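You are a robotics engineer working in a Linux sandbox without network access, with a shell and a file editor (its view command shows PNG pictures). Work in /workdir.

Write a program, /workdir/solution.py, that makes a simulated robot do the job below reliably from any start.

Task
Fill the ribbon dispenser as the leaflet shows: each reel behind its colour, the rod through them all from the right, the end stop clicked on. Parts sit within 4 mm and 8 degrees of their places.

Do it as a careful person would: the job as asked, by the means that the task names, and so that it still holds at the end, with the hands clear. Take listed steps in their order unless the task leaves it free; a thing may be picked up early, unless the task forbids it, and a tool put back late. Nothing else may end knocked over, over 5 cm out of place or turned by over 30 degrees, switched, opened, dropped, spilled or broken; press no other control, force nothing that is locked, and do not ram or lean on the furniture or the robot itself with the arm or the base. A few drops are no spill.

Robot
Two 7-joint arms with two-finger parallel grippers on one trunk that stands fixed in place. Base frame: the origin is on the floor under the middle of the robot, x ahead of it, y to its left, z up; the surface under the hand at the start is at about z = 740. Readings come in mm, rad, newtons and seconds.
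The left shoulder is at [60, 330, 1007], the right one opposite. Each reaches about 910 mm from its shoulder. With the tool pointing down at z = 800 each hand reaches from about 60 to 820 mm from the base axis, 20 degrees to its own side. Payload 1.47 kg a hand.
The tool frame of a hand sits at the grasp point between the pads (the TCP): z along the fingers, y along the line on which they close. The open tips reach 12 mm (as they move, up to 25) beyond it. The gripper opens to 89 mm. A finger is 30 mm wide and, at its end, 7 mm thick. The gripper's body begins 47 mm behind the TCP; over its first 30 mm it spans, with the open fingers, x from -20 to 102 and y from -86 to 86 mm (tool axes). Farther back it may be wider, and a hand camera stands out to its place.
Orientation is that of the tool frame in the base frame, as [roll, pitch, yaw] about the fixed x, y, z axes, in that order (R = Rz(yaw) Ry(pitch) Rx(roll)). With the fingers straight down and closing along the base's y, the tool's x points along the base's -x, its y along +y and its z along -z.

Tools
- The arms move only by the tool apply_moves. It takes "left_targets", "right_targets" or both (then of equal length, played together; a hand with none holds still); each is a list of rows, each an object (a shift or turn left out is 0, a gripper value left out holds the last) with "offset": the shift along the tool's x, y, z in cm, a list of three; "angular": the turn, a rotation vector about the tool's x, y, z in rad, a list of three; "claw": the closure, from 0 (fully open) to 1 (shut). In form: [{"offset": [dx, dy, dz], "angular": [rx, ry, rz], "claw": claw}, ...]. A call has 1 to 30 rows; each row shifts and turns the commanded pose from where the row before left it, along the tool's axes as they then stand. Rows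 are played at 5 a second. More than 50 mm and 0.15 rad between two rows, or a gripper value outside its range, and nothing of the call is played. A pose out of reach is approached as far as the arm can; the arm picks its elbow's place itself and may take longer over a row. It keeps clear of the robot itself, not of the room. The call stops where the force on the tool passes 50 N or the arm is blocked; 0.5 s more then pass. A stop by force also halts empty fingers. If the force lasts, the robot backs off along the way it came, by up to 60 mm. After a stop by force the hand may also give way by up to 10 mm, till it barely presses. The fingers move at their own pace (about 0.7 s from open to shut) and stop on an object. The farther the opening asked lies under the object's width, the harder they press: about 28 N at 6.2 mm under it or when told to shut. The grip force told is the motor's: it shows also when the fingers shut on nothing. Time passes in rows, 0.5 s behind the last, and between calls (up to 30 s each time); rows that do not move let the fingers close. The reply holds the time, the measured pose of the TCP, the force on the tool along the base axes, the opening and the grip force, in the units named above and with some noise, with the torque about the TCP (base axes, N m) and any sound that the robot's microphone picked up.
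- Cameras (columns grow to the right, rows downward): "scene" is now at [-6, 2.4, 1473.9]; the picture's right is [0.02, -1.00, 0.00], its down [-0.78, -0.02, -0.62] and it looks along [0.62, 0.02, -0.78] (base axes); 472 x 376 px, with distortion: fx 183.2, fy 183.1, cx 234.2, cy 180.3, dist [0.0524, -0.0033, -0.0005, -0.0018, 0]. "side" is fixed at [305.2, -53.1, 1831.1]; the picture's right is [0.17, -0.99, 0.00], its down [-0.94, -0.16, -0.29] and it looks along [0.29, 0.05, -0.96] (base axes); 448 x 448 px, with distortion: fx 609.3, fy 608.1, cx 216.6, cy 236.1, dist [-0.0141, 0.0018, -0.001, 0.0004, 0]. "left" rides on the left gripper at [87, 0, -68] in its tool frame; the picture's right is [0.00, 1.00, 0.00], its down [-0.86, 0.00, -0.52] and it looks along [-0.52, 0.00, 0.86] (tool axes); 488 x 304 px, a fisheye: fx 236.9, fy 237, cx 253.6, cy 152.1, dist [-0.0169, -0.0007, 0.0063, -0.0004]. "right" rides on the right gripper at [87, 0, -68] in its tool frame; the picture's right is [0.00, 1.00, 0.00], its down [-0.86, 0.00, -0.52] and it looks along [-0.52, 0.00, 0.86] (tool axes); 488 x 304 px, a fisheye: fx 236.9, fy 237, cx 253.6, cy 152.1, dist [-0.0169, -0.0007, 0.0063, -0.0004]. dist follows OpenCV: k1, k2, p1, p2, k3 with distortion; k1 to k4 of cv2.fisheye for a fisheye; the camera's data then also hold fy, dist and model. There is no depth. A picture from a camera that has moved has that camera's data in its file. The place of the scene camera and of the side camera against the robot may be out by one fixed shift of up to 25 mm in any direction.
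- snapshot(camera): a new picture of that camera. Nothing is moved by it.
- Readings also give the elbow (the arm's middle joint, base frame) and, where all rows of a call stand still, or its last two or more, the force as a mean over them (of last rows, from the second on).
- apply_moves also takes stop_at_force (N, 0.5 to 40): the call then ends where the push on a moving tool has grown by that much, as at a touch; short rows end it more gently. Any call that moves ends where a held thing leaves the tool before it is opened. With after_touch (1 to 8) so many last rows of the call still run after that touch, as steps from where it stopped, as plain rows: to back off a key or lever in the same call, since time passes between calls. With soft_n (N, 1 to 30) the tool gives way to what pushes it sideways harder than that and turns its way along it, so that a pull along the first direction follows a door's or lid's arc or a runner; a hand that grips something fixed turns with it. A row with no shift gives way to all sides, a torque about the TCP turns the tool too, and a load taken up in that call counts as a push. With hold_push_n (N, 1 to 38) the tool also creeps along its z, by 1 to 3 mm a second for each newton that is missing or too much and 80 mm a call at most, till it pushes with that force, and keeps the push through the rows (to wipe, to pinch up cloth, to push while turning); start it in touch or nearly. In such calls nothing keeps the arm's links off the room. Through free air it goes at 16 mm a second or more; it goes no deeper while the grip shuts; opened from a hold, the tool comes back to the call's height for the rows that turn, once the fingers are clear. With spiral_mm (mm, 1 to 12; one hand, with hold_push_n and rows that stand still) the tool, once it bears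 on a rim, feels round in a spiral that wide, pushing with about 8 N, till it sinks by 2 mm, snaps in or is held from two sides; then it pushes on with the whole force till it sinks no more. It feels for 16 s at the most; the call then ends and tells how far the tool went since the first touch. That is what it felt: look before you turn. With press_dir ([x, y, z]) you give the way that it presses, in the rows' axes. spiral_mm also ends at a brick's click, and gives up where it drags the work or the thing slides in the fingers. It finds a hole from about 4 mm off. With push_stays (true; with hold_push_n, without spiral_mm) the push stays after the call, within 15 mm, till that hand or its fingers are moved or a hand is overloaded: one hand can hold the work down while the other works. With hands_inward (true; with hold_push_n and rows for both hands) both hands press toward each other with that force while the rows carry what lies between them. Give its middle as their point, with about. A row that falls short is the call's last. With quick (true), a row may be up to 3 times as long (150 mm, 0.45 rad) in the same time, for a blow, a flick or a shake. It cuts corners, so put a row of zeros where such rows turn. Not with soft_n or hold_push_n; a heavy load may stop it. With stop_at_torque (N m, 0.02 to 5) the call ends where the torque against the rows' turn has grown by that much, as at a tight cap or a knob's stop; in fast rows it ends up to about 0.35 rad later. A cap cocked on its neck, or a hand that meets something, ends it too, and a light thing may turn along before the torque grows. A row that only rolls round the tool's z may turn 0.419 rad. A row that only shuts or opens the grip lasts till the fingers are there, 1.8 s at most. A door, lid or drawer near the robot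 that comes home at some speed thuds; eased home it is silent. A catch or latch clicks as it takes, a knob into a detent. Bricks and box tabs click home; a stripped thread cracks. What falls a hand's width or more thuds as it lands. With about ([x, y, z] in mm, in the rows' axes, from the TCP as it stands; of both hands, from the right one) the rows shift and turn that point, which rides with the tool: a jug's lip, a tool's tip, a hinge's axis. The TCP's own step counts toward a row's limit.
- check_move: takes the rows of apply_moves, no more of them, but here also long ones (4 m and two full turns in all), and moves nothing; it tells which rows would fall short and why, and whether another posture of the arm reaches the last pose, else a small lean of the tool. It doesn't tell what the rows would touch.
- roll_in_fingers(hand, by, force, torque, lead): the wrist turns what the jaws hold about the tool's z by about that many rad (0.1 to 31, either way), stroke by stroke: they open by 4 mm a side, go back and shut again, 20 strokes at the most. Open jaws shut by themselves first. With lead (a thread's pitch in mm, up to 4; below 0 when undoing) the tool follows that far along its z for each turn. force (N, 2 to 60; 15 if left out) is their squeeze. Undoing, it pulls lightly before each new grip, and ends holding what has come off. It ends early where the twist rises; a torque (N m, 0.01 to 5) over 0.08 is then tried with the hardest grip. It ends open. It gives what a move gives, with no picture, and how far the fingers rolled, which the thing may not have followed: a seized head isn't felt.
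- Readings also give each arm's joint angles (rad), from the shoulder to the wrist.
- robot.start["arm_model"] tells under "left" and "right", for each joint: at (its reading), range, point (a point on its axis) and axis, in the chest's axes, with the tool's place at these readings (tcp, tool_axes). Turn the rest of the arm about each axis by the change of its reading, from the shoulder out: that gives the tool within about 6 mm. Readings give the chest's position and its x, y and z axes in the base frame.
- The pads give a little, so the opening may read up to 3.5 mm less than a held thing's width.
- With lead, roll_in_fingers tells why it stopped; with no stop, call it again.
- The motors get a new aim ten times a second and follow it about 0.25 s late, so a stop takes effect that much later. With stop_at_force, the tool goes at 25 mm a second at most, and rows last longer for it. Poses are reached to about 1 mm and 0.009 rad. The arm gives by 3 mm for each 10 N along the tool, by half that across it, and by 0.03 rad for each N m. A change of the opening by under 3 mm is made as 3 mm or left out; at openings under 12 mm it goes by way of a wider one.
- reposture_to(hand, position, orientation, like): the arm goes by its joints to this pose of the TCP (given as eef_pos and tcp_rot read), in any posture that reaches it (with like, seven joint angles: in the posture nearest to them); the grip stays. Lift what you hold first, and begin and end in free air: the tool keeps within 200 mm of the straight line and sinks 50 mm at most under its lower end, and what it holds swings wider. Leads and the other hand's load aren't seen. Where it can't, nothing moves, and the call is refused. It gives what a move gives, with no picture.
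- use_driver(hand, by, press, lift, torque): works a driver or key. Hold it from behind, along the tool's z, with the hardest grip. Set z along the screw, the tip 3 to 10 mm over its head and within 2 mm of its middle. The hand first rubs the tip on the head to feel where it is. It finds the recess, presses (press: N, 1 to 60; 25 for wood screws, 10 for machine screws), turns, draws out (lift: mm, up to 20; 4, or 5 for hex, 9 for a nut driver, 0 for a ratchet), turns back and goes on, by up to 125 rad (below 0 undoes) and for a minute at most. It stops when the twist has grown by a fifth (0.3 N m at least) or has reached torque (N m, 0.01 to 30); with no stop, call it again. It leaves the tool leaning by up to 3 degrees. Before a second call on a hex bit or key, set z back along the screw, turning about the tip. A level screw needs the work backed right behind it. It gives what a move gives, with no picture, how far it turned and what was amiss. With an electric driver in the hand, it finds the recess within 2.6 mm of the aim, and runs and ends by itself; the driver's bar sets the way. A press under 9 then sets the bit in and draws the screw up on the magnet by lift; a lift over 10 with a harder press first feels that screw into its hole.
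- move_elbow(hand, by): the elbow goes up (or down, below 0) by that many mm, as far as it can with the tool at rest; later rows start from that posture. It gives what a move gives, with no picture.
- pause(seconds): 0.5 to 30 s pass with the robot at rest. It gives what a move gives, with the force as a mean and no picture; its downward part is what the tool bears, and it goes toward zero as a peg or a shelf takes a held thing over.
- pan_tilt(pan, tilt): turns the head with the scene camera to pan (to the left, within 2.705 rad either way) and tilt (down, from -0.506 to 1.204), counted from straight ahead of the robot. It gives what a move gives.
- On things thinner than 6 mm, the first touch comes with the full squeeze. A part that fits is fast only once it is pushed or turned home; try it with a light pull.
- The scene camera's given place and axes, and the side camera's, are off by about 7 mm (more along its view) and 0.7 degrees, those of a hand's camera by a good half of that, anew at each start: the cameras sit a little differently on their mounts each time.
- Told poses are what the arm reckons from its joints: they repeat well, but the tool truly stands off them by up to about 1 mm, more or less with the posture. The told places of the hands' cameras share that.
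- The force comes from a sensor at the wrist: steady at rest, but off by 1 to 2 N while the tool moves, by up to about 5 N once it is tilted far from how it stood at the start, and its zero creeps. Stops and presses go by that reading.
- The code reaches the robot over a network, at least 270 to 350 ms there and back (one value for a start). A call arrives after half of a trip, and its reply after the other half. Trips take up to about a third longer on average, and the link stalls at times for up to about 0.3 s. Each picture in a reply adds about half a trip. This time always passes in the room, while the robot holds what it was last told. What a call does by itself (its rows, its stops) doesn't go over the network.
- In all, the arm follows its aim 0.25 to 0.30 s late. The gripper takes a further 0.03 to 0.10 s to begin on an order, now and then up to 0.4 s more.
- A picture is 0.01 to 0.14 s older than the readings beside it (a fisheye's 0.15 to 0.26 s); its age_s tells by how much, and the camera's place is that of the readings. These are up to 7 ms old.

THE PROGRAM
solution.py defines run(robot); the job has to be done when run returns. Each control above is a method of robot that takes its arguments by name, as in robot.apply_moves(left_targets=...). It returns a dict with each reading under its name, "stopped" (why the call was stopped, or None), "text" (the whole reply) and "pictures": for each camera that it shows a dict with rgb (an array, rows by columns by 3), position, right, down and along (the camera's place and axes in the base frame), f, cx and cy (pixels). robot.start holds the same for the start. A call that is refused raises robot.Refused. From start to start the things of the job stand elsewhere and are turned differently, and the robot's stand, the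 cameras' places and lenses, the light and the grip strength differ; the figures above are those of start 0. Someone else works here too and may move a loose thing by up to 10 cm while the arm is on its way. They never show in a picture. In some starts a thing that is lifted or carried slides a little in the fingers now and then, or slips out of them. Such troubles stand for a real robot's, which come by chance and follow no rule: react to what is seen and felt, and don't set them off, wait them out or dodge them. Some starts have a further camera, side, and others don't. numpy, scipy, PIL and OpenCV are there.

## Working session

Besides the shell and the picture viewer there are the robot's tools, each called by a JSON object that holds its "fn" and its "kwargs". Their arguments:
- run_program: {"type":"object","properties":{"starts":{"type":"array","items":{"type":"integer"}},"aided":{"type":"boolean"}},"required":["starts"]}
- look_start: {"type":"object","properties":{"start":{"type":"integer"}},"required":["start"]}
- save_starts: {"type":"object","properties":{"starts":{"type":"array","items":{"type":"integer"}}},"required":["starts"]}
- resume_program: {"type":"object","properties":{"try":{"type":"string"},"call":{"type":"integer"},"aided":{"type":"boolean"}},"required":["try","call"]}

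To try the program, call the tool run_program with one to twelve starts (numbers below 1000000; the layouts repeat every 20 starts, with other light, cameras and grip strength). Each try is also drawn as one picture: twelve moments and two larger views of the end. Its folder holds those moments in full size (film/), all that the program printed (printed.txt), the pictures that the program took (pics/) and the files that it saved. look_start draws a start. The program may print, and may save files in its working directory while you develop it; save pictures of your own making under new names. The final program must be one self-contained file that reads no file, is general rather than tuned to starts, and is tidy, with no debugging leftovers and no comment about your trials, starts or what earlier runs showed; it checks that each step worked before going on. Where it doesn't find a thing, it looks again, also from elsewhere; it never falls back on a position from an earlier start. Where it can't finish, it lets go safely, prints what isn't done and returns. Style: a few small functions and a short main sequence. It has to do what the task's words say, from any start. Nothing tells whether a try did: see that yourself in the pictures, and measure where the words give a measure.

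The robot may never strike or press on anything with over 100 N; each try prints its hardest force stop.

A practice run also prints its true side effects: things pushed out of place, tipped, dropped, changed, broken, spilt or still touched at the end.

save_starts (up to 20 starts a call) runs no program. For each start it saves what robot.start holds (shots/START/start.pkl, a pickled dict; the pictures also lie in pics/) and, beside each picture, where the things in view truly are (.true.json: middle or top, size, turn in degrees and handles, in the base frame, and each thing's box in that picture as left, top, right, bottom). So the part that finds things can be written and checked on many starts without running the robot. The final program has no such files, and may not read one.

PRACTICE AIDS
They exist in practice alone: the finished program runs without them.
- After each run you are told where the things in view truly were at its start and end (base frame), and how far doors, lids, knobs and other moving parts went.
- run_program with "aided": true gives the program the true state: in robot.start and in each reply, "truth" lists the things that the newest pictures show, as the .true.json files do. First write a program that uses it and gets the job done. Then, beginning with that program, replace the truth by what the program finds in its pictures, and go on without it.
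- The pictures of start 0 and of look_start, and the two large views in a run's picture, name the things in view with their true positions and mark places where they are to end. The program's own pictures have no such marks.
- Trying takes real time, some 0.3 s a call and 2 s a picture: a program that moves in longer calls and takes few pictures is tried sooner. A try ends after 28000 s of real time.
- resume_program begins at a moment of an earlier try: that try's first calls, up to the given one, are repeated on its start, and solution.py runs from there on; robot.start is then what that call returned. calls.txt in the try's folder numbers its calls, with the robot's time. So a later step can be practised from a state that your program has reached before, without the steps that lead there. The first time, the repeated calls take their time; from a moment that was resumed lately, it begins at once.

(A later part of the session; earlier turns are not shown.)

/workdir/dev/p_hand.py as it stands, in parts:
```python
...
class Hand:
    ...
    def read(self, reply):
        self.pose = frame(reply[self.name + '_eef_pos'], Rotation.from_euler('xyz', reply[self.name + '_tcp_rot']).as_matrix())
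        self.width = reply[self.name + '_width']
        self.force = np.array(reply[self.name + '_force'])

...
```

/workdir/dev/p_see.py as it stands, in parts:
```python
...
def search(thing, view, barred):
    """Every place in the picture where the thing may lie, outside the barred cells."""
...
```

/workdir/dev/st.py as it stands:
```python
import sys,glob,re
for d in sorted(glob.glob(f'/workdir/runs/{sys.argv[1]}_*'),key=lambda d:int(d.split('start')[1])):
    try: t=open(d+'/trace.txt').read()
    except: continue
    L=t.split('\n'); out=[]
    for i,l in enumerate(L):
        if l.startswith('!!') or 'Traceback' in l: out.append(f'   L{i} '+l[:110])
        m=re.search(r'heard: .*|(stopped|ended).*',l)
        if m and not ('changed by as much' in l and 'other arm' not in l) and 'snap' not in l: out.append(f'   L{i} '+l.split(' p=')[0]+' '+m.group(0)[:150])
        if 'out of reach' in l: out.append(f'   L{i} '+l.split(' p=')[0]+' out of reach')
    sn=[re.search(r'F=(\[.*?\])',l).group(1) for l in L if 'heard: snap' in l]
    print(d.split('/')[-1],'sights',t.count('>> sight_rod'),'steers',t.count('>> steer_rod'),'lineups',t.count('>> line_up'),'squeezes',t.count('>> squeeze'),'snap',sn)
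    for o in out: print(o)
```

{"fn": "run_program", "kwargs": {"starts": [12,13,14,15,16,17,18,39,44,45,47,51], "aided": true}}

```text
start 12: the program ran to its end; ended at 1707 s after 805 calls; force stops 0; side effects: none; picture: runs/013_start12/film.png
truly, at the start (base frame, mm): ribbon dispenser middle [569.0, 55.0, 780.0], turned 9.0 degrees; pink satin reel middle [685.0, 390.0, 775.0], turned 79.0 degrees; yellow satin reel middle [674.0, 336.0, 775.0], turned 79.0 degrees; red satin reel middle [664.0, 282.0, 775.0], turned 79.0 degrees; purple satin reel middle [723.0, -100.0, 775.0], turned 61.0 degrees; green satin reel middle [697.0, -148.0, 775.0], turned 61.0 degrees; blue satin reel middle [671.0, -197.0, 775.0], turned 62.0 degrees; dispenser rod middle [467.0, -225.0, 768.0], turned -29.0 degrees; end stop middle [566.0, 287.0, 759.0], turned 153.0 degrees; notions box middle [380.0, -622.0, 800.0], turned 180.0 degrees; cap rest middle [567.0, 286.0, 746.0], turned -116.0 degrees; tissue paper pack middle [645.0, -560.0, 752.0], turned -93.0 degrees; reel holder middle [674.0, 336.0, 746.0], turned -101.0 degrees
truly, at the end (base frame, mm): ribbon dispenser middle [503.0, 33.0, 780.0], turned -83.0 degrees; pink satin reel middle [506.0, 71.0, 798.0], turned 7.0 degrees; yellow satin reel middle [509.0, 46.0, 798.0], turned 7.0 degrees; red satin reel middle [503.0, 97.0, 798.0], turned 7.0 degrees; purple satin reel middle [518.0, -32.0, 798.0], turned -173.0 degrees; green satin reel middle [512.0, 20.0, 798.0], turned 7.0 degrees; blue satin reel middle [515.0, -6.0, 798.0], turned 7.0 degrees; dispenser rod middle [474.0, -229.0, 768.0], turned -31.0 degrees; end stop middle [566.0, 287.0, 759.0], turned 153.0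 degrees; cap rest middle [567.0, 286.0, 746.0], turned -116.0 degrees; rod rest middle [477.0, -223.0, 755.0], turned -121.0 degrees; reel holder middle [678.0, 335.0, 746.0], turned -101.0 degrees; tissue paper pack middle [645.0, -560.0, 752.0], turned -93.0 degrees; notions box middle [380.0, -622.0, 800.0], turned 180.0 degrees; reel holder middle [699.0, -149.0, 746.0], turned -119.0 degrees; paper bag pack middle [645.0, 660.0, 755.0], turned -88.0 degrees
Trouble: the dispenser has been moved.
Trouble: the rod does not go through.
Trouble: the rod does not go through.
Trouble: the rod does not go through.
Trouble: the rod does not go through.
Trouble: the rod does not go through.
Not done: thread the rod, click the end stop on.

start 13: the program ran to its end; ended at 1112 s after 603 calls; force stops 0; side effects: none; picture: runs/013_start13/film.png
truly, at the start (base frame, mm): ribbon dispenser middle [609.0, 43.0, 780.0], turned -33.0 degrees; pink satin reel middle [644.0, 340.0, 775.0], turned 73.0 degrees; yellow satin reel middle [628.0, 287.0, 775.0], turned 73.0 degrees; red satin reel middle [612.0, 235.0, 775.0], turned 74.0 degrees; purple satin reel middle [645.0, -239.0, 775.0], turned 87.0 degrees; green satin reel middle [642.0, -294.0, 775.0], turned 87.0 degrees; blue satin reel middle [640.0, -349.0, 775.0], turned 87.0 degrees; dispenser rod middle [534.0, -223.0, 768.0], turned 3.0 degrees; end stop middle [435.0, 79.0, 759.0], turned -141.0 degrees; cap rest middle [435.0, 79.0, 746.0], turned -51.0 degrees; rod rest middle [533.0, -217.0, 755.0], turned -87.0 degrees; reel holder middle [628.0, 287.0, 746.0], turned -107.0 degrees; reel holder middle [642.0, -294.0, 746.0], turned -93.0 degrees
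truly, at the end (base frame, mm): ribbon dispenser middle [600.0, -12.0, 780.0], turned -112.0 degrees; pink satin reel middle [622.0, 23.0, 798.0], turned -22.0 degrees; yellow satin reel middle [613.0, -1.0, 798.0], turned -22.0 degrees; red satin reel middle [632.0, 47.0, 798.0], turned -22.0 degrees; purple satin reel middle [582.0, -76.0, 798.0], turned -22.0 degrees; green satin reel middle [603.0, -26.0, 798.0], turned -22.0 degrees; blue satin reel middle [592.0, -52.0, 798.0], turned -22.0 degrees; dispenser rod middle [604.0, -23.0, 799.0], turned -22.0 degrees; end stop middle [433.0, 81.0, 759.0], turned -137.0 degrees; rod rest middle [534.0, -217.0, 755.0], turned -87.0 degrees; reel holder middle [629.0, 287.0, 746.0], turned -107.0 degrees; reel holder middle [644.0, -294.0, 746.0], turned -93.0 degrees; cap rest middle [435.0, 80.0, 746.0], turned -50.0 degrees; paper bag pack middle [645.0, 610.0, 755.0], turned -88.0 degrees; tissue paper pack middle [645.0, -610.0, 752.0], turned -93.0 degrees; notions box middle [380.0, -672.0, 800.0], turned 180.0 degrees
Trouble: the end stop does not go on the rod.
Trouble: the end stop does not go on the rod.
Trouble: the end stop does not go on the rod.
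Trouble: the end stop does not go on the rod.
Trouble: the end stop does not go on the rod.
Not done: click the end stop on.

start 14: the program ran to its end; ended at 539 s after 299 calls; force stops 0; side effects: none; picture: runs/013_start14/film.png
truly, at the start (base frame, mm): ribbon dispenser middle [551.0, 129.0, 780.0], turned 142.0 degrees; pink satin reel middle [627.0, 458.0, 775.0], turned 52.0 degrees; yellow satin reel middle [593.0, 415.0, 775.0], turned 52.0 degrees; red satin reel middle [559.0, 371.0, 775.0], turned 52.0 degrees; purple satin reel middle [556.0, -23.0, 775.0], turned 72.0 degrees; green satin reel middle [539.0, -75.0, 775.0], turned 72.0 degrees; blue satin reel middle [522.0, -127.0, 775.0], turned 72.0 degrees; dispenser rod middle [366.0, -97.0, 768.0], turned 14.0 degrees; end stop middle [422.0, 370.0, 759.0], turned -174.0 degrees; reel holder middle [539.0, -75.0, 746.0], turned -108.0 degrees; rod rest middle [363.0, -92.0, 755.0], turned -76.0 degrees; cap rest middle [423.0, 370.0, 746.0], turned -84.0 degrees; leaflet middle [840.0, 82.0, 873.0], turned -80.0 degrees; reel holder middle [593.0, 415.0, 746.0], turned -128.0 degrees
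truly, at the end (base frame, mm): ribbon dispenser middle [446.0, 96.0, 780.0], turned -92.0 degrees; pink satin reel middle [455.0, 136.0, 798.0], turned 178.0 degrees; yellow satin reel middle [454.0, 110.0, 798.0], turned -2.0 degrees; red satin reel middle [456.0, 162.0, 798.0], turned -2.0 degrees; purple satin reel middle [452.0, 31.0, 798.0], turned -2.0 degrees; green satin reel middle [453.0, 83.0, 798.0], turned 179.0 degrees; blue satin reel middle [452.0, 57.0, 798.0], turned 178.0 degrees; dispenser rod middle [453.0, 90.0, 799.0], turned 178.0 degrees; end stop middle [457.0, 195.0, 799.0], turned 178.0 degrees; cap rest middle [423.0, 370.0, 746.0], turned -84.0 degrees; reel holder middle [592.0, 415.0, 746.0], turned -128.0 degrees; tissue paper pack middle [595.0, -460.0, 752.0], turned -93.0 degrees; notions box middle [330.0, -522.0, 800.0], turned 180.0 degrees; reel holder middle [538.0, -75.0, 746.0], turned -108.0 degrees; rod rest middle [363.0, -92.0, 755.0], turned -75.0 degrees
The dispenser is filled.

start 15: the program ran to its end; ended at 655 s after 338 calls; force stops 0; side effects: none; picture: runs/013_start15/film.png
truly, at the start (base frame, mm): ribbon dispenser middle [666.0, 118.0, 780.0], turned 41.0 degrees; pink satin reel middle [712.0, 435.0, 775.0], turned 64.0 degrees; yellow satin reel middle [687.0, 386.0, 775.0], turned 64.0 degrees; red satin reel middle [663.0, 336.0, 775.0], turned 64.0 degrees; purple satin reel middle [707.0, -64.0, 775.0], turned 101.0 degrees; green satin reel middle [718.0, -118.0, 775.0], turned 101.0 degrees; blue satin reel middle [728.0, -172.0, 775.0], turned 101.0 degrees; dispenser rod middle [626.0, -176.0, 768.0], turned -2.0 degrees; end stop middle [527.0, 267.0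, 759.0], turned -165.0 degrees; notions box middle [430.0, -572.0, 800.0], turned -180.0 degrees; cap rest middle [528.0, 267.0, 746.0], turned -74.0 degrees; tissue paper pack middle [695.0, -510.0, 752.0], turned -93.0 degrees
truly, at the end (base frame, mm): ribbon dispenser middle [507.0, 27.0, 780.0], turned -91.0 degrees; pink satin reel middle [515.0, 66.0, 798.0], turned -1.0 degrees; yellow satin reel middle [515.0, 42.0, 798.0], turned 179.0 degrees; red satin reel middle [516.0, 94.0, 798.0], turned -1.0 degrees; purple satin reel middle [513.0, -38.0, 798.0], turned 179.0 degrees; green satin reel middle [514.0, 15.0, 798.0], turned 179.0 degrees; blue satin reel middle [513.0, -11.0, 798.0], turned 179.0 degrees; dispenser rod middle [514.0, 22.0, 799.0], turned -2.0 degrees; end stop middle [517.0, 127.0, 799.0], turned 178.0 degrees; cap rest middle [528.0, 267.0, 746.0], turned -74.0 degrees; notions box middle [430.0, -572.0, 800.0], turned -180.0 degrees; reel holder middle [689.0, 385.0, 746.0], turned -116.0 degrees; rod rest middle [626.0, -170.0, 755.0], turned -91.0 degrees; tissue paper pack middle [695.0, -510.0, 752.0], turned -93.0 degrees; reel holder middle [720.0, -117.0, 746.0], turned -79.0 degrees
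Trouble: the dispenser has been moved.
Trouble: the fingers do not meet the end of the rod.
The dispenser is filled.

start 16: the program ran to its end; ended at 532 s after 274 calls; force stops 0; side effects: none; picture: runs/013_start16/film.png
truly, at the start (base frame, mm): ribbon dispenser middle [546.0, -88.0, 780.0], turned 155.0 degrees; pink satin reel middle [614.0, 239.0, 775.0], turned 90.0 degrees; yellow satin reel middle [615.0, 184.0, 775.0], turned 91.0 degrees; red satin reel middle [615.0, 129.0, 775.0], turned 91.0 degrees; purple satin reel middle [773.0, -271.0, 775.0], turned 57.0 degrees; green satin reel middle [743.0, -317.0, 775.0], turned 57.0 degrees; blue satin reel middle [712.0, -363.0, 775.0], turned 57.0 degrees; dispenser rod middle [463.0, -319.0, 768.0], turned 33.0 degrees; end stop middle [449.0, 140.0, 759.0], turned -167.0 degrees; rod rest middle [460.0, -315.0, 755.0], turned -57.0 degrees; cap rest middle [449.0, 140.0, 746.0], turned -77.0 degrees; reel holder middle [743.0, -317.0, 746.0], turned -123.0 degrees; reel holder middle [615.0, 184.0, 746.0], turned -89.0 degrees
truly, at the end (base frame, mm): ribbon dispenser middle [509.0, -8.0, 780.0], turned -90.0 degrees; pink satin reel middle [516.0, 33.0, 798.0], turned 0.0 degrees; yellow satin reel middle [516.0, 6.0, 798.0], turned 0.0 degrees; red satin reel middle [516.0, 59.0, 798.0], turned 0.0 degrees; purple satin reel middle [516.0, -74.0, 798.0], turned -180.0 degrees; green satin reel middle [516.0, -22.0, 798.0], turned -180.0 degrees; blue satin reel middle [516.0, -46.0, 798.0], turned 0.0 degrees; dispenser rod middle [516.0, -14.0, 799.0], turned 0.0 degrees; end stop middle [515.0, 92.0, 799.0], turned -180.0 degrees; rod rest middle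 [460.0, -315.0, 755.0], turned -57.0 degrees; reel holder middle [618.0, 184.0, 746.0], turned -89.0 degrees; cap rest middle [449.0, 140.0, 746.0], turned -77.0 degrees; reel holder middle [744.0, -318.0, 746.0], turned -123.0 degrees; paper bag pack middle [645.0, 560.0, 755.0], turned -88.0 degrees; notions box middle [380.0, 622.0, 800.0], turned 0.0 degrees; tissue paper pack middle [645.0, -660.0, 752.0], turned -93.0 degrees
The dispenser is filled.

start 17: the program ran to its end; ended at 521 s after 280 calls; force stops 0; side effects: none; picture: runs/013_start17/film.png
truly, at the start (base frame, mm): ribbon dispenser middle [580.0, 100.0, 780.0], turned 123.0 degrees; pink satin reel middle [664.0, 454.0, 775.0], turned 70.0 degrees; yellow satin reel middle [645.0, 402.0, 775.0], turned 70.0 degrees; red satin reel middle [626.0, 350.0, 775.0], turned 70.0 degrees; purple satin reel middle [698.0, -64.0, 775.0], turned 106.0 degrees; green satin reel middle [713.0, -117.0, 775.0], turned 106.0 degrees; blue satin reel middle [729.0, -170.0, 775.0], turned 106.0 degrees; dispenser rod middle [514.0, -160.0, 768.0], turned 11.0 degrees; end stop middle [442.0, 290.0, 759.0], turned -168.0 degrees; rod rest middle [512.0, -154.0, 755.0], turned -79.0 degrees; cap rest middle [443.0, 290.0, 746.0], turned -78.0 degrees; reel holder middle [713.0, -117.0, 746.0], turned -74.0 degrees; reel holder middle [645.0, 402.0, 746.0], turned -110.0 degrees
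truly, at the end (base frame, mm): ribbon dispenser middle [521.0, 75.0, 780.0], turned -90.0 degrees; pink satin reel middle [528.0, 116.0, 798.0], turned 0.0 degrees; yellow satin reel middle [529.0, 87.0, 798.0], turned 0.0 degrees; red satin reel middle [528.0, 140.0, 798.0], turned 0.0 degrees; purple satin reel middle [528.0, 9.0, 798.0], turned -180.0 degrees; green satin reel middle [528.0, 64.0, 798.0], turned -180.0 degrees; blue satin reel middle [528.0, 35.0, 798.0], turned -180.0 degrees; dispenser rod middle [528.0, 69.0, 799.0], turned 0.0 degrees; end stop middle [528.0, 175.0, 799.0], turned -180.0 degrees; cap rest middle [443.0, 290.0, 746.0], turned -78.0 degrees; reel holder middle [649.0, 401.0, 746.0], turned -110.0 degrees; rod rest middle [512.0, -154.0, 755.0], turned -79.0 degrees; notions box middle [380.0, -572.0, 800.0], turned 180.0 degrees; tissue paper pack middle [645.0, -510.0, 752.0], turned -93.0 degrees; reel holder middle [713.0, -117.0, 746.0], turned -74.0 degrees
The dispenser is filled.

start 18: the program ran to its end; ended at 482 s after 273 calls; force stops 0; side effects: none; picture: runs/013_start18/film.png
truly, at the start (base frame, mm): ribbon dispenser middle [637.0, -5.0, 780.0], turned 131.0 degrees; pink satin reel middle [646.0, 320.0, 775.0], turned 113.0 degrees; yellow satin reel middle [668.0, 270.0, 775.0], turned 113.0 degrees; red satin reel middle [689.0, 219.0, 775.0], turned 113.0 degrees; purple satin reel middle [682.0, -176.0, 775.0], turned 109.0 degrees; green satin reel middle [700.0, -228.0, 775.0], turned 109.0 degrees; blue satin reel middle [719.0, -280.0, 775.0], turned 110.0 degrees; dispenser rod middle [461.0, -129.0, 768.0], turned -4.0 degrees; end stop middle [430.0, 87.0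, 759.0], turned 164.0 degrees; notions box middle [380.0, 672.0, 800.0], turned 0.0 degrees; paper bag pack middle [645.0, 610.0, 755.0], turned -88.0 degrees; rod rest middle [461.0, -124.0, 755.0], turned -93.0 degrees; reel holder middle [700.0, -228.0, 746.0], turned -71.0 degrees
truly, at the end (base frame, mm): ribbon dispenser middle [581.0, -17.0, 780.0], turned -90.0 degrees; pink satin reel middle [589.0, 22.0, 798.0], turned 180.0 degrees; yellow satin reel middle [589.0, -3.0, 798.0], turned 0.0 degrees; red satin reel middle [590.0, 47.0, 798.0], turned 180.0 degrees; purple satin reel middle [588.0, -81.0, 798.0], turned 0.0 degrees; green satin reel middle [589.0, -30.0, 798.0], turned 180.0 degrees; blue satin reel middle [589.0, -56.0, 798.0], turned 180.0 degrees; dispenser rod middle [588.0, -23.0, 799.0], turned 0.0 degrees; end stop middle [589.0, 82.0, 799.0], turned 179.0 degrees; reel holder middle [668.0, 270.0, 746.0], turned -67.0 degrees; rod rest middle [461.0, -124.0, 755.0], turned -93.0 degrees; reel holder middle [701.0, -227.0, 746.0], turned -71.0 degrees; cap rest middle [431.0, 87.0, 746.0], turned -105.0 degrees; tissue paper pack middle [645.0, -610.0, 752.0], turned -93.0 degrees; paper bag pack middle [645.0, 610.0, 755.0], turned -88.0 degrees; notions box middle [380.0, -672.0, 800.0], turned 180.0 degrees
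The dispenser is filled.

start 39: the program ran to its end; ended at 478 s after 262 calls; force stops 0; side effects: none; picture: runs/013_start39/film.png
truly, at the start (base frame, mm): ribbon dispenser middle [667.0, 0.0, 780.0], turned -118.0 degrees; pink satin reel middle [624.0, 324.0, 775.0], turned 99.0 degrees; yellow satin reel middle [633.0, 270.0, 775.0], turned 100.0 degrees; red satin reel middle [642.0, 215.0, 775.0], turned 100.0 degrees; purple satin reel middle [692.0, -200.0, 775.0], turned 81.0 degrees; green satin reel middle [683.0, -254.0, 775.0], turned 81.0 degrees; blue satin reel middle [674.0, -308.0, 775.0], turned 81.0 degrees; dispenser rod middle [572.0, -311.0, 768.0], turned -2.0 degrees; end stop middle [478.0, 128.0, 759.0], turned -155.0 degrees; notions box middle [380.0, 672.0, 800.0], turned 0.0 degrees; notions box middle [380.0, -672.0, 800.0], turned 180.0 degrees; paper bag pack middle [645.0, 610.0, 755.0], turned -88.0 degrees; tissue paper pack middle [645.0, -610.0, 752.0], turned -93.0 degrees
truly, at the end (base frame, mm): ribbon dispenser middle [522.0, -32.0, 780.0], turned -90.0 degrees; pink satin reel middle [529.0, 8.0, 798.0], turned 0.0 degrees; yellow satin reel middle [529.0, -19.0, 798.0], turned 0.0 degrees; red satin reel middle [529.0, 32.0, 798.0], turned 0.0 degrees; purple satin reel middle [529.0, -97.0, 798.0], turned 0.0 degrees; green satin reel middle [529.0, -44.0, 798.0], turned 0.0 degrees; blue satin reel middle [529.0, -70.0, 798.0], turned -180.0 degrees; dispenser rod middle [528.0, -37.0, 799.0], turned -180.0 degrees; end stop middle [528.0, 68.0, 799.0], turned -180.0 degrees; rod rest middle [572.0, -305.0, 755.0], turned -92.0 degrees; reel holder middle [635.0, 270.0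, 746.0], turned -80.0 degrees; reel holder middle [683.0, -254.0, 746.0], turned -99.0 degrees; cap rest middle [479.0, 129.0, 746.0], turned -65.0 degrees; paper bag pack middle [645.0, 610.0, 755.0], turned -88.0 degrees; tissue paper pack middle [645.0, -610.0, 752.0], turned -93.0 degrees; notions box middle [380.0, -672.0, 800.0], turned 180.0 degrees
The dispenser is filled.

start 44: the program ran to its end; ended at 531 s after 282 calls; force stops 0; side effects: none; picture: runs/013_start44/film.png
truly, at the start (base frame, mm): ribbon dispenser middle [579.0, 29.0, 780.0], turned 92.0 degrees; pink satin reel middle [719.0, 332.0, 775.0], turned 93.0 degrees; yellow satin reel middle [723.0, 277.0, 775.0], turned 93.0 degrees; red satin reel middle [726.0, 222.0, 775.0], turned 93.0 degrees; purple satin reel middle [661.0, -261.0, 775.0], turned 69.0 degrees; green satin reel middle [641.0, -312.0, 775.0], turned 69.0 degrees; blue satin reel middle [622.0, -363.0, 775.0], turned 69.0 degrees; dispenser rod middle [449.0, -142.0, 768.0], turned -18.0 degrees; end stop middle [518.0, 218.0, 759.0], turned -179.0 degrees; notions box middle [380.0, 672.0, 800.0], turned 0.0 degrees; rod rest middle [450.0, -137.0, 755.0], turned -108.0 degrees; paper bag pack middle [645.0, 610.0, 755.0], turned -88.0 degrees; reel holder middle [641.0, -312.0, 746.0], turned -111.0 degrees
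truly, at the end (base frame, mm): ribbon dispenser middle [580.0, 46.0, 780.0], turned -90.0 degrees; pink satin reel middle [587.0, 86.0, 798.0], turned 0.0 degrees; yellow satin reel middle [587.0, 60.0, 798.0], turned 0.0 degrees; red satin reel middle [587.0, 112.0, 798.0], turned 0.0 degrees; purple satin reel middle [587.0, -19.0, 798.0], turned 180.0 degrees; green satin reel middle [587.0, 34.0, 798.0], turned 0.0 degrees; blue satin reel middle [587.0, 8.0, 798.0], turned 0.0 degrees; dispenser rod middle [586.0, 40.0, 799.0], turned 0.0 degrees; end stop middle [587.0, 145.0, 799.0], turned 180.0 degrees; cap rest middle [517.0, 218.0, 746.0], turned -89.0 degrees; reel holder middle [641.0, -312.0, 746.0], turned -112.0 degrees; rod rest middle [450.0, -137.0, 755.0], turned -108.0 degrees; reel holder middle [723.0, 277.0, 746.0], turned -87.0 degrees; paper bag pack middle [645.0, 610.0, 755.0], turned -88.0 degrees; tissue paper pack middle [645.0, -610.0, 752.0], turned -93.0 degrees; notions box middle [380.0, -672.0, 800.0], turned 180.0 degrees
The dispenser is filled.

start 45: the program ran to its end; ended at 498 s after 275 calls; force stops 0; side effects: none; picture: runs/013_start45/film.png
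truly, at the start (base frame, mm): ribbon dispenser middle [605.0, 75.0, 780.0], turned -38.0 degrees; pink satin reel middle [641.0, 348.0, 775.0], turned 82.0 degrees; yellow satin reel middle [633.0, 294.0, 775.0], turned 82.0 degrees; red satin reel middle [626.0, 240.0, 775.0], turned 82.0 degrees; purple satin reel middle [607.0, -80.0, 775.0], turned 82.0 degrees; green satin reel middle [600.0, -135.0, 775.0], turned 82.0 degrees; blue satin reel middle [593.0, -189.0, 775.0], turned 83.0 degrees; dispenser rod middle [392.0, -156.0, 768.0], turned 26.0 degrees; end stop middle [427.0, 265.0, 759.0], turned 149.0 degrees; rod rest middle [389.0, -151.0, 755.0], turned -64.0 degrees; cap rest middle [427.0, 264.0, 746.0], turned -120.0 degrees; reel holder middle [600.0, -135.0, 746.0], turned -98.0 degrees; reel holder middle [633.0, 294.0, 746.0], turned -98.0 degrees
truly, at the end (base frame, mm): ribbon dispenser middle [485.0, 30.0, 780.0], turned -90.0 degrees; pink satin reel middle [492.0, 68.0, 798.0], turned 0.0 degrees; yellow satin reel middle [492.0, 42.0, 798.0], turned -180.0 degrees; red satin reel middle [492.0, 96.0, 798.0], turned 0.0 degrees; purple satin reel middle [492.0, -34.0, 798.0], turned 0.0 degrees; green satin reel middle [492.0, 17.0, 798.0], turned -180.0 degrees; blue satin reel middle [492.0, -8.0, 798.0], turned -180.0 degrees; dispenser rod middle [492.0, 24.0, 799.0], turned 0.0 degrees; end stop middle [492.0, 129.0, 799.0], turned -180.0 degrees; cap rest middle [427.0, 264.0, 746.0], turned -120.0 degrees; reel holder middle [634.0, 294.0, 746.0], turned -98.0 degrees; rod rest middle [389.0, -151.0, 755.0], turned -64.0 degrees; reel holder middle [601.0, -135.0, 746.0], turned -98.0 degrees; tissue paper pack middle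 [595.0, -560.0, 752.0], turned -93.0 degrees; notions box middle [330.0, -622.0, 800.0], turned 180.0 degrees; paper bag pack middle [595.0, 660.0, 755.0], turned -88.0 degrees
The dispenser is filled.

start 47: the program ran to its end; ended at 387 s after 211 calls; force stops 0; side effects: none; picture: runs/013_start47/film.png
truly, at the start (base frame, mm): ribbon dispenser middle [633.0, -4.0, 780.0], turned -103.0 degrees; pink satin reel middle [696.0, 341.0, 775.0], turned 108.0 degrees; yellow satin reel middle [713.0, 289.0, 775.0], turned 109.0 degrees; red satin reel middle [731.0, 237.0, 775.0], turned 109.0 degrees; purple satin reel middle [708.0, -182.0, 775.0], turned 102.0 degrees; green satin reel middle [719.0, -236.0, 775.0], turned 102.0 degrees; blue satin reel middle [731.0, -290.0, 775.0], turned 102.0 degrees; dispenser rod middle [589.0, -310.0, 768.0], turned 7.0 degrees; end stop middle [513.0, 138.0, 759.0], turned 161.0 degrees; notions box middle [430.0, -672.0, 800.0], turned 180.0 degrees; notions box middle [430.0, 672.0, 800.0], turned 0.0 degrees
truly, at the end (base frame, mm): ribbon dispenser middle [520.0, -4.0, 780.0], turned -91.0 degrees; pink satin reel middle [528.0, 35.0, 798.0], turned 161.0 degrees; yellow satin reel middle [528.0, 8.0, 798.0], turned 179.0 degrees; red satin reel middle [528.0, 61.0, 798.0], turned 178.0 degrees; purple satin reel middle [708.0, -182.0, 775.0], turned 102.0 degrees; green satin reel middle [719.0, -236.0, 775.0], turned 102.0 degrees; blue satin reel middle [731.0, -290.0, 775.0], turned 102.0 degrees; dispenser rod middle [589.0, -310.0, 768.0], turned 7.0 degrees; end stop middle [513.0, 138.0, 759.0], turned 161.0 degrees; rod rest middle [587.0, -304.0, 755.0], turned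 -83.0 degrees; cap rest middle [514.0, 138.0, 746.0], turned -108.0 degrees; reel holder middle [715.0, 290.0, 746.0], turned -72.0 degrees; reel holder middle [719.0, -236.0, 746.0], turned -78.0 degrees; notions box middle [430.0, 672.0, 800.0], turned 0.0 degrees; notions box middle [430.0, -672.0, 800.0], turned 180.0 degrees; paper bag pack middle [695.0, 610.0, 755.0], turned -88.0 degrees
Trouble: the purple reel is no longer where it was.
Trouble: the purple reel is no longer where it was.
Trouble: the purple reel is no longer where it was.
Trouble: the purple reel is no longer where it was.
Trouble: the purple reel is no longer where it was.
Not done: load the right reels, check the left reels, thread the rod, click the end stop on.

start 51: the program ran to its end; ended at 605 s after 315 calls; force stops 0; side effects: none; picture: runs/013_start51/film.png
truly, at the start (base frame, mm): ribbon dispenser middle [542.0, 79.0, 780.0], turned -1.0 degrees; pink satin reel middle [671.0, 363.0, 775.0], turned 61.0 degrees; yellow satin reel middle [645.0, 315.0, 775.0], turned 61.0 degrees; red satin reel middle [618.0, 267.0, 775.0], turned 61.0 degrees; purple satin reel middle [534.0, -30.0, 775.0], turned 75.0 degrees; green satin reel middle [520.0, -83.0, 775.0], turned 75.0 degrees; blue satin reel middle [506.0, -137.0, 775.0], turned 75.0 degrees; dispenser rod middle [389.0, -134.0, 768.0], turned -8.0 degrees; end stop middle [382.0, 229.0, 759.0], turned 160.0 degrees; cap rest middle [382.0, 229.0, 746.0], turned -109.0 degrees; reel holder middle [645.0, 315.0, 746.0], turned -119.0 degrees; rod rest middle [389.0, -128.0, 755.0], turned -98.0 degrees; reel holder middle [520.0, -83.0, 746.0], turned -105.0 degrees
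truly, at the end (base frame, mm): ribbon dispenser middle [534.0, 124.0, 780.0], turned -89.0 degrees; pink satin reel middle [540.0, 164.0, 798.0], turned 1.0 degrees; yellow satin reel middle [541.0, 138.0, 798.0], turned 1.0 degrees; red satin reel middle [539.0, 190.0, 798.0], turned 1.0 degrees; purple satin reel middle [543.0, 58.0, 798.0], turned 1.0 degrees; green satin reel middle [542.0, 112.0, 798.0], turned 1.0 degrees; blue satin reel middle [542.0, 84.0, 798.0], turned 1.0 degrees; dispenser rod middle [541.0, 118.0, 799.0], turned 1.0 degrees; end stop middle [538.0, 223.0, 799.0], turned -179.0 degrees; reel holder middle [648.0, 313.0, 746.0], turned -119.0 degrees; cap rest middle [382.0, 229.0, 746.0], turned -109.0 degrees; tissue paper pack middle [595.0, -510.0, 752.0], turned -93.0 degrees; rod rest middle [389.0, -128.0, 755.0], turned -98.0 degrees; notions box middle [330.0, -572.0, 800.0], turned 180.0 degrees; reel holder middle [519.0, -83.0, 746.0], turned -104.0 degrees; leaflet middle [867.0, 171.0, 873.0], turned -100.0 degrees
The dispenser is filled.
```

```bash
cd /workdir; python dev/st.py 013 | cut -c1-150; n=$(grep -n ">> thread" runs/013_start12/trace.txt | head -1 | cut -d: -f1); sed -n "$((n+18)),$((n+95))p" runs/013_start12/trace.txt | cut -c1-135 | grep -v "snap\|>> steer\|>> push"
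```

```text
013_start12 sights 40 steers 50 lineups 6 squeezes 0 snap []
   L56 !! FAILED in park the dispenser has been moved
   L662 !! FAILED in thread the rod does not go through
   L920 !! FAILED in thread the rod does not go through
   L1183 !! FAILED in thread the rod does not go through
   L1500 !! FAILED in thread the rod does not go through
   L1802 !! FAILED in thread the rod does not go through
013_start13 sights 5 steers 11 lineups 21 squeezes 0 snap []
   L711 !! FAILED in slide_stop_on the end stop does not go on the rod
   L866 !! FAILED in slide_stop_on the end stop does not go on the rod
   L998 !! FAILED in slide_stop_on the end stop does not go on the rod
   L1131 !! FAILED in slide_stop_on the end stop does not go on the rod
   L1265 !! FAILED in slide_stop_on the end stop does not go on the rod
013_start14 sights 1 steers 2 lineups 7 squeezes 1 snap ['[-2.4, 43.0, 8.2]']
013_start15 sights 1 steers 2 lineups 7 squeezes 1 snap ['[-5.1, 35.3, 6.4]']
   L57 !! FAILED in park the dispenser has been moved
   L549 !! FAILED in back_up the fingers do not meet the end of the rod
013_start16 sights 2 steers 3 lineups 7 squeezes 1 snap ['[-4.3, 20.9, 5.1]']
013_start17 sights 2 steers 3 lineups 7 squeezes 1 snap ['[-1.3, 20.5, 3.1]']
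013_start18 sights 1 steers 2 lineups 7 squeezes 1 snap ['[-7.1, 32.1, 7.2]']
013_start39 sights 1 steers 2 lineups 7 squeezes 1 snap ['[-4.1, 17.6, 5.9]']
013_start44 sights 1 steers 3 lineups 7 squeezes 1 snap ['[-4.5, 31.7, 7.2]']
013_start45 sights 1 steers 4 lineups 7 squeezes 1 snap ['[-1.1, 28.7, 4.8]']
013_start47 sights 0 steers 0 lineups 3 squeezes 0 snap []
   L259 !! FAILED in reach_for the purple reel is no longer where it was
   L297 !! FAILED in reach_for the purple reel is no longer where it was
   L335 !! FAILED in reach_for the purple reel is no longer where it was
   L373 !! FAILED in reach_for the purple reel is no longer where it was
   L411 !! FAILED in reach_for the purple reel is no longer where it was
013_start51 sights 4 steers 10 lineups 7 squeezes 1 snap ['[-1.3, 22.4, 1.5]']
    fit rod (423.3 -307.6 768.0 | 0.00 0.00 61.31) 0.66/59
#213 t=387.6 apply r[1] p=[420.3, -312.8, 785.2] F=[-0.7, 0.2, 0.0] w=21.7 g=27.6  
   ~ dispenser rod [469.0, -225.0, 877.0] -28.0
#214 t=389.9 apply r[7] p=[420.5, -312.8, 894.9] F=[-0.5, -0.1, -1.8] w=21.7 g=28.0  
   ~ dispenser rod [503.0, -175.0, 826.0] 23.0
#215 t=393.1 apply r[11] p=[500.3, -274.3, 851.5] F=[-0.2, -0.1, -1.5] w=21.7 g=27.6  
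   ~ dispenser rod [502.0, -175.0, 791.0] 24.0
#216 t=395.8 apply r[7] p=[500.1, -274.7, 817.0] F=[-0.3, 0.0, -1.8] w=21.7 g=28.0 {'stop_at_force': 3} 
>> sight_rod
#217 t=399.3 apply l[13] p=[493.7, -60.2, 924.3] F=[-0.1, 0.0, -0.2] w=88.3 g=0.0  
#219 t=402.3 apply l[8] p=[417.5, -58.3, 898.1] F=[-0.2, -0.2, -0.3] w=88.3 g=0.1  
    fit dispenser (498.1 34.4 740.1 | 0.00 0.00 -90.88) 1.00/56
    fit dispenser (498.4 34.3 740.0 | 0.00 0.00 -90.81) 0.96/107
    fit rod (498.3 -269.3 801.1 | -0.18 4.54 87.69) 0.73/195
    fit rod (498.3 -269.3 801.0 | -0.24 4.51 87.68) 0.72/191
    fit rod (498.3 -269.3 801.0 | -0.12 4.49 87.70) 0.73/194
    fit rod (498.3 -269.2 801.1 | -0.29 4.53 87.70) 0.72/192
    fit rod (498.3 -269.3 801.1 | -0.35 4.54 87.69) 0.72/191
   ~ dispenser rod [505.0, -168.0, 797.0] 1.0
#221 t=404.9 apply r[5] p=[505.2, -269.5, 815.1] F=[-0.2, 0.1, -1.9] w=21.7 g=28.3  
#222 t=406.4 apply r[3] p=[504.1, -269.7, 815.6] F=[-0.2, 0.3, -1.9] w=21.7 g=28.4  
>> sight_rod
#223 t=408.9 apply l[8] p=[496.0, -60.1, 924.8] F=[-0.5, -0.2, 0.0] w=88.3 g=0.0  
#225 t=412.0 apply l[8] p=[419.9, -58.6, 898.1] F=[0.0, 0.0, -0.1] w=88.3 g=0.0  
    fit dispenser (498.3 34.3 740.3 | 0.00 0.00 -90.88) 1.00/56
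    fit dispenser (498.4 34.4 740.0 | 0.00 0.00 -90.82) 0.98/110
    fit rod (502.6 -263.4 799.9 | 0.02 -0.25 89.33) 0.66/176
    fit rod (502.7 -263.3 799.7 | 0.02 -0.35 89.37) 0.67/178
    fit rod (502.6 -263.4 799.9 | 0.02 -0.25 89.33) 0.66/174
    fit rod (502.5 -263.4 800.0 | 0.02 -0.23 89.31) 0.66/176
    fit rod (502.6 -263.4 800.0 | 0.03 -0.21 89.32) 0.66/176
#227 t=414.2 apply r[3] p=[503.0, -269.9, 816.3] F=[0.2, 0.0, -1.8] w=21.7 g=27.8  
#228 t=415.7 apply r[3] p=[503.9, -270.0, 814.6] F=[-0.4, -0.1, -1.9] w=21.7 g=28.2  
   ~ dispenser rod [503.0, -146.0, 799.0] -2.0
#229 t=419.4 apply r[14] p=[504.2, -246.9, 815.8] F=[0.0, -0.1, -1.7] w=21.7 g=27.0 {'stop_at_force': 2.5} 
>> pass_reels
#230 t=421.9 apply l[8] p=[498.4, 104.6, 915.1] F=[-0.4, -0.3, -0.4] w=88.3 g=0.1  
   ~ dispenser rod [503.0, -43.0, 799.0] -2.0
#231 t=427.5 apply r[30] p=[504.9, -143.7, 816.1] F=[-1.6, 0.7, -1.5] w=21.7 g=28.4 {'stop_at_force': 4} stopped in row 23 (right hand)
   ~ dispenser rod [503.0, -174.0, 800.0] -1.0
#232 t=434.0 apply r[28] p=[504.2, -275.1, 817.3] F=[-0.3, 0.2, -1.8] w=21.7 g=27.5 {'stop_at_force': 10} 
>> sight_rod
#233 t=436.2 apply l[7] p=[496.1, -60.6, 924.7] F=[-0.5, -0.3, -0.5] w=88.3 g=0.0  
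#235 t=439.4 apply l[8] p=[419.6, -59.2, 897.5] F=[-0.2, 0.0, -0.3] w=88.3 g=0.0  
    fit dispenser (498.4 34.5 740.3 | 0.00 0.00 -90.81) 1.00/56
    fit dispenser (498.6 34.2 740.0 | 0.00 0.00 -90.73) 0.92/102
    fit rod (502.3 -268.9 801.7 | 0.13 -0.48 89.52) 0.73/191
    fit rod (502.3 -268.9 801.8 | 0.14 -0.46 89.50) 0.73/193
    fit rod (502.3 -268.9 801.8 | 0.13 -0.46 89.50) 0.73/193
    fit rod (502.3 -268.8 801.7 | 0.14 -0.47 89.51) 0.72/190
    fit rod (502.3 -268.8 801.7 | 0.14 -0.47 89.51) 0.73/192
   ~ dispenser rod [506.0, -170.0, 799.0] 1.0
#237 t=441.7 apply r[3] p=[505.7, -270.7, 816.7] F=[-0.2, 0.3, -1.7] w=21.7 g=27.7  
#238 t=443.1 apply r[3] p=[504.7, -269.8, 815.8] F=[0.0, 0.2, -1.7] w=21.7 g=28.0  
   ~ dispenser rod [503.0, -159.0, 798.0] 3.0
#239 t=445.5 apply r[14] p=[504.4, -260.3, 816.0] F=[-0.3, -0.4, -2.0] w=21.7 g=28.0 {'stop_at_force': 2.5} stopped in row 7 (right han
   ~ dispenser rod [503.0, -173.0, 798.0] 2.0
#240 t=447.4 apply r[5] p=[504.1, -273.8, 815.9] F=[-0.2, 0.2, -1.9] w=21.7 g=28.1 {'stop_at_force': 10} 
>> sight_rod
#241 t=449.9 apply l[8] p=[497.4, -60.5, 924.4] F=[-0.4, -0.2, -0.4] w=88.3 g=0.0  
#243 t=453.0 apply l[8] p=[420.1, -59.2, 897.2] F=[-0.2, -0.3, -0.3] w=88.3 g=0.1  
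    fit dispenser (498.5 34.5 739.9 | 0.00 0.00 -90.81) 1.00/55
```

```bash
cd /workdir; python - <<'E'
import re
L=open('runs/013_start12/trace.txt').read().split('\n')
for i,l in enumerate(L):
    if l.startswith('>> push_rod'):
        j=i+1; tr=''
        while not L[j].startswith('#'): tr+=L[j].replace('dispenser rod','rod').replace('satin reel','').replace('ribbon dispenser','D')[4:]; j+=1
        if "force': 10" in L[j] : continue
        m=re.search(r'(#\d+).*p=(\[.*?\]) F=(\[.*?\]).*force\': ([\d.]+)\}(.{0,8})',L[j]); print(*m.groups(),tr[:110])
    if l.startswith('!!'): print(l)
E
```

```text
!! FAILED in park the dispenser has been moved
#229 [504.2, -246.9, 815.8] [0.0, -0.1, -1.7] 2.5    rod [503.0, -146.0, 799.0] -2.0
#231 [504.9, -143.7, 816.1] [-1.6, 0.7, -1.5] 4  stopped  rod [503.0, -43.0, 799.0] -2.0
#239 [504.4, -260.3, 816.0] [-0.3, -0.4, -2.0] 2.5  stopped  rod [503.0, -159.0, 798.0] 3.0
#247 [503.6, -247.2, 815.6] [-0.2, 0.0, -1.4] 2.5    rod [503.0, -146.0, 799.0] -2.0
#249 [505.3, -125.0, 816.2] [-3.5, -0.8, -0.6] 4  stopped  rod [504.0, -24.0, 799.0] -2.0
#259 [507.1, -247.1, 815.1] [-0.2, -0.2, -1.5] 2.5    rod [505.0, -146.0, 798.0] -3.0
#261 [507.0, -148.4, 814.5] [-1.3, 0.8, -1.3] 4  stopped  rod [504.0, -48.0, 799.0] -8.0
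#269 [507.1, -246.2, 815.2] [-0.4, 0.1, -1.4] 2.5    rod [506.0, -146.0, 799.0] -2.0
#271 [507.5, -168.2, 815.2] [-2.6, 0.5, -1.1] 4  stopped  rod [505.0, -68.0, 799.0] -5.0
#281 [508.4, -246.6, 815.0] [-0.5, -0.2, -1.7] 2.5    rod [506.0, -146.0, 798.0] -3.0
#283 [508.4, -183.0, 815.7] [-2.5, -0.4, -1.0] 4  stopped  rod [506.0, -83.0, 799.0] -3.0
#292 [508.3, -246.1, 816.1] [-0.6, -0.2, -1.4] 2.5    rod [506.0, -146.0, 799.0] -1.0
#294 [508.7, -170.8, 815.7] [-2.0, 0.8, -0.6] 4  stopped  rod [506.0, -71.0, 799.0] -4.0
!! FAILED in thread the rod does not go through
#342 [508.8, -248.8, 816.9] [-0.2, -0.1, -1.2] 2.5    rod [507.0, -147.0, 800.0] 0.0
#344 [508.4, -133.8, 817.7] [-1.4, -0.7, -0.7] 4  stopped  rod [506.0, -32.0, 800.0] 1.0
#354 [509.8, -247.9, 815.6] [-0.1, -0.2, -1.3] 2.5    rod [508.0, -146.0, 799.0] -1.0
#356 [508.9, -143.4, 816.1] [-1.4, -0.6, -1.5] 4  stopped  rod [506.0, -42.0, 800.0] -2.0
#364 [509.9, -247.7, 816.1] [-0.2, -0.2, -0.9] 2.5    rod [508.0, -146.0, 799.0] 1.0
#366 [509.4, -143.9, 815.7] [-1.5, 0.1, -1.5] 4  stopped  rod [506.0, -43.0, 800.0] -3.0
#375 [511.7, -246.1, 816.4] [-0.7, -0.1, -1.2] 2.5    rod [509.0, -145.0, 799.0] 1.0
#377 [510.9, -161.1, 816.5] [-2.9, -0.6, -1.1] 4  stopped  purple  [506.0, -31.0, 798.0] -178.0 rod [507.0, -60.0, 800.0] -1.0
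#386 [513.7, -246.2, 813.8] [-0.7, -0.2, -0.4] 2.5    rod [510.0, -145.0, 798.0] -3.0
#388 [512.1, -168.1, 814.5] [-1.8, 0.1, -1.0] 4  stopped  rod [508.0, -67.0, 799.0] -5.0
#398 [514.1, -260.1, 816.1] [-0.1, -1.2, -1.5] 2.5  stopped  rod [511.0, -159.0, 798.0] 4.0
#405 [513.0, -246.8, 815.9] [-0.1, -0.3, -1.6] 2.5    rod [510.0, -146.0, 799.0] 0.0
#407 [511.2, -117.0, 816.5] [-3.5, -0.4, -1.4] 4  stopped  blue  [506.0, -5.0, 798.0] -178.0 rod [507.0, -16.0, 800.0] 0.0
!! FAILED in thread the rod does not go through
#449 [515.9, -247.2, 816.3] [-0.4, -0.2, -1.6] 2.5    rod [512.0, -146.0, 799.0] 2.0
#451 [513.6, -146.6, 815.4] [-1.8, -0.4, -1.2] 4  stopped  rod [509.0, -45.0, 799.0] -1.0
#460 [517.8, -246.5, 816.1] [-0.5, -0.3, -1.3] 2.5    rod [513.0, -145.0, 798.0] -1.0
#462 [515.3, -165.4, 815.6] [-2.7, -0.3, -0.6] 4  stopped  rod [510.0, -64.0, 799.0] -4.0
#469 [517.1, -247.8, 818.4] [-0.8, 0.0, -1.6] 2.5    rod [513.0, -147.0, 800.0] 3.0
#471 [515.4, -149.0, 817.9] [-2.2, -0.4, -1.3] 4  stopped  rod [510.0, -48.0, 799.0] 3.0
#479 [519.9, -260.2, 817.6] [-0.3, -0.6, -1.3] 2.5  stopped  rod [515.0, -159.0, 798.0] 5.0
#487 [519.2, -248.1, 817.2] [-0.6, 0.2, -1.6] 2.5    rod [514.0, -147.0, 799.0] 1.0
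#489 [516.5, -172.0, 816.3] [-1.6, -0.4, -1.4] 4  stopped  rod [511.0, -71.0, 799.0] -2.0
#498 [518.9, -246.6, 816.5] [-1.0, -0.2, -1.4] 2.5    rod [514.0, -146.0, 799.0] 0.0
#500 [515.1, -132.9, 816.8] [-2.6, 0.0, -1.4] 4  stopped  rod [510.0, -32.0, 800.0] -1.0
#509 [521.3, -247.3, 818.2] [-0.6, -0.5, -1.6] 2.5    rod [516.0, -147.0, 800.0] 3.0
#511 [517.8, -152.7, 818.2] [-2.9, -0.3, -1.1] 4  stopped  green  [507.0, 21.0, 798.0] -177.0 rod [512.0, -52.0, 800.0] 2.0
#519 [521.9, -246.6, 817.2] [-0.9, -0.4, -1.1] 2.5    rod [516.0, -146.0, 799.0] 1.0
#521 [518.9, -155.8, 816.6] [-2.9, 0.7, -1.6] 4  stopped  rod [512.0, -55.0, 799.0] -2.0
!! FAILED in thread the rod does not go through
#566 [523.0, -244.4, 814.7] [0.0, -0.1, -1.3] 2.5    rod [517.0, -144.0, 799.0] 1.0
#568 [517.6, -129.7, 815.2] [-1.4, 0.2, -0.7] 4  stopped  D [499.0, 35.0, 780.0] -87.0 rod [511.0, -30.0, 800.0] -1.0
#578 [523.7, -247.0, 816.4] [-0.3, -0.1, -1.3] 2.5    rod [517.0, -146.0, 799.0] 3.0
#580 [518.2, -137.0, 816.0] [-1.0, -0.8, -1.4] 4  stopped  rod [511.0, -36.0, 800.0] 1.0
#589 [523.5, -260.2, 815.6] [-0.3, -1.0, -1.1] 2.5  stopped  rod [518.0, -159.0, 798.0] 5.0
#596 [523.3, -247.1, 816.8] [-0.3, -0.6, -1.7] 2.5    rod [517.0, -146.0, 799.0] 4.0
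#598 [515.8, -99.8, 817.7] [-1.2, -0.8, -1.6] 4    purple  [510.0, -30.0, 798.0] -176.0 rod [509.0, 1.0, 800.0] 5.0
#606 [519.2, -100.5, 814.1] [-0.6, 0.0, 0.5] 3.5  stopped 
#609 [516.9, -95.5, 815.8] [0.5, -1.1, -3.1] 3.5  stopped  yellow  [508.0, 49.0, 799.0] 5.0 rod [511.0, 5.0, 801.0] -4.0
#616 [517.1, -99.4, 815.6] [0.3, 0.5, -0.4] 3.5  stopped 
#622 [519.1, -95.7, 816.2] [-2.8, -1.3, -1.4] 3.5  stopped  red  [506.0, 100.0, 800.0] 5.0 rod [513.0, 5.0, 800.0] 2.0
#629 [516.2, -101.2, 815.7] [-0.3, 0.2, -0.5] 3.5  stopped 
#640 [529.3, -246.6, 814.3] [0.1, -0.7, -1.4] 2.5    rod [521.0, -146.0, 798.0] 0.0
#642 [520.5, -115.5, 814.4] [0.2, -1.3, 0.4] 4  stopped  pink  [504.0, 77.0, 802.0] -14.0 rod [512.0, -15.0, 800.0] -5.0
#653 [531.4, -246.8, 816.7] [0.1, -0.8, -1.3] 2.5    rod [523.0, -146.0, 800.0] 5.0
#655 [521.9, -113.5, 816.0] [-1.3, -0.2, -1.3] 4  stopped  purple  [514.0, -32.0, 798.0] -175.0 rod [512.0, -13.0, 800.0] 2.0
#665 [531.6, -259.9, 814.5] [0.2, -1.0, -1.4] 2.5  stopped  rod [524.0, -160.0, 797.0] 4.0
!! FAILED in thread the rod does not go through
#709 [533.7, -260.9, 816.0] [-0.3, -0.7, -1.6] 2.5  stopped  rod [525.0, -160.0, 797.0] 9.0
#718 [531.8, -261.4, 814.9] [-0.3, -0.7, -1.5] 2.5  stopped  rod [524.0, -160.0, 796.0] 7.0
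#727 [533.0, -261.3, 815.7] [-0.3, -0.5, -1.0] 2.5  stopped  rod [525.0, -160.0, 797.0] 7.0
#737 [531.7, -248.6, 816.0] [-0.7, -0.2, -1.4] 2.5    rod [523.0, -147.0, 799.0] 3.0
#739 [521.9, -105.2, 817.6] [-2.7, -1.3, -0.9] 4    rod [512.0, -4.0, 800.0] 4.0
#744 [524.5, -97.6, 816.9] [-2.4, -0.2, -0.7] 3.5  stopped  D [503.0, 33.0, 780.0] -83.0 red  [505.0, 100.0, 799.0] 7.0 blue  [515.0, -6.0, 798.0] 7.0 rod [516.0, 4.0, 8
#748 [523.7, -96.8, 816.5] [-0.2, -0.8, 0.1] 3.5  stopped  rod [514.0, 5.0, 800.0] 1.0
#753 [523.9, -102.9, 815.6] [0.7, 0.7, -0.1] 3.5  stopped 
#755 [523.8, -96.6, 816.6] [-0.7, -0.9, -1.8] 3.5  stopped  rod [516.0, 5.0, 801.0] -2.0
#760 [524.4, -101.8, 813.8] [-1.4, 0.1, 0.4] 3.5  stopped  pink  [509.0, 72.0, 805.0] 8.0 red  [506.0, 99.0, 807.0] 6.0 purple  [518.0, -30.0, 798.0] 177.0 green  [514.
#770 [543.6, -248.1, 817.0] [-0.5, -0.2, -1.0] 2.5    rod [531.0, -147.0, 799.0] 7.0
#772 [529.6, -115.9, 816.1] [-3.0, -0.7, -0.3] 4  stopped  rod [516.0, -15.0, 800.0] 2.0
#781 [545.5, -260.1, 815.3] [-0.6, -1.3, -1.1] 2.5  stopped  rod [533.0, -159.0, 797.0] 8.0
#788 [543.9, -248.1, 816.2] [-0.7, -0.4, -1.4] 2.5    rod [532.0, -148.0, 799.0] 5.0
#790 [533.4, -151.3, 816.7] [-2.8, -0.5, -0.3] 4  stopped  rod [521.0, -51.0, 799.0] 0.0
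#798 [545.3, -259.1, 817.1] [-0.9, -0.7, -1.4] 2.5  stopped  rod [534.0, -159.0, 797.0] 9.0
!! FAILED in thread the rod does not go through
```

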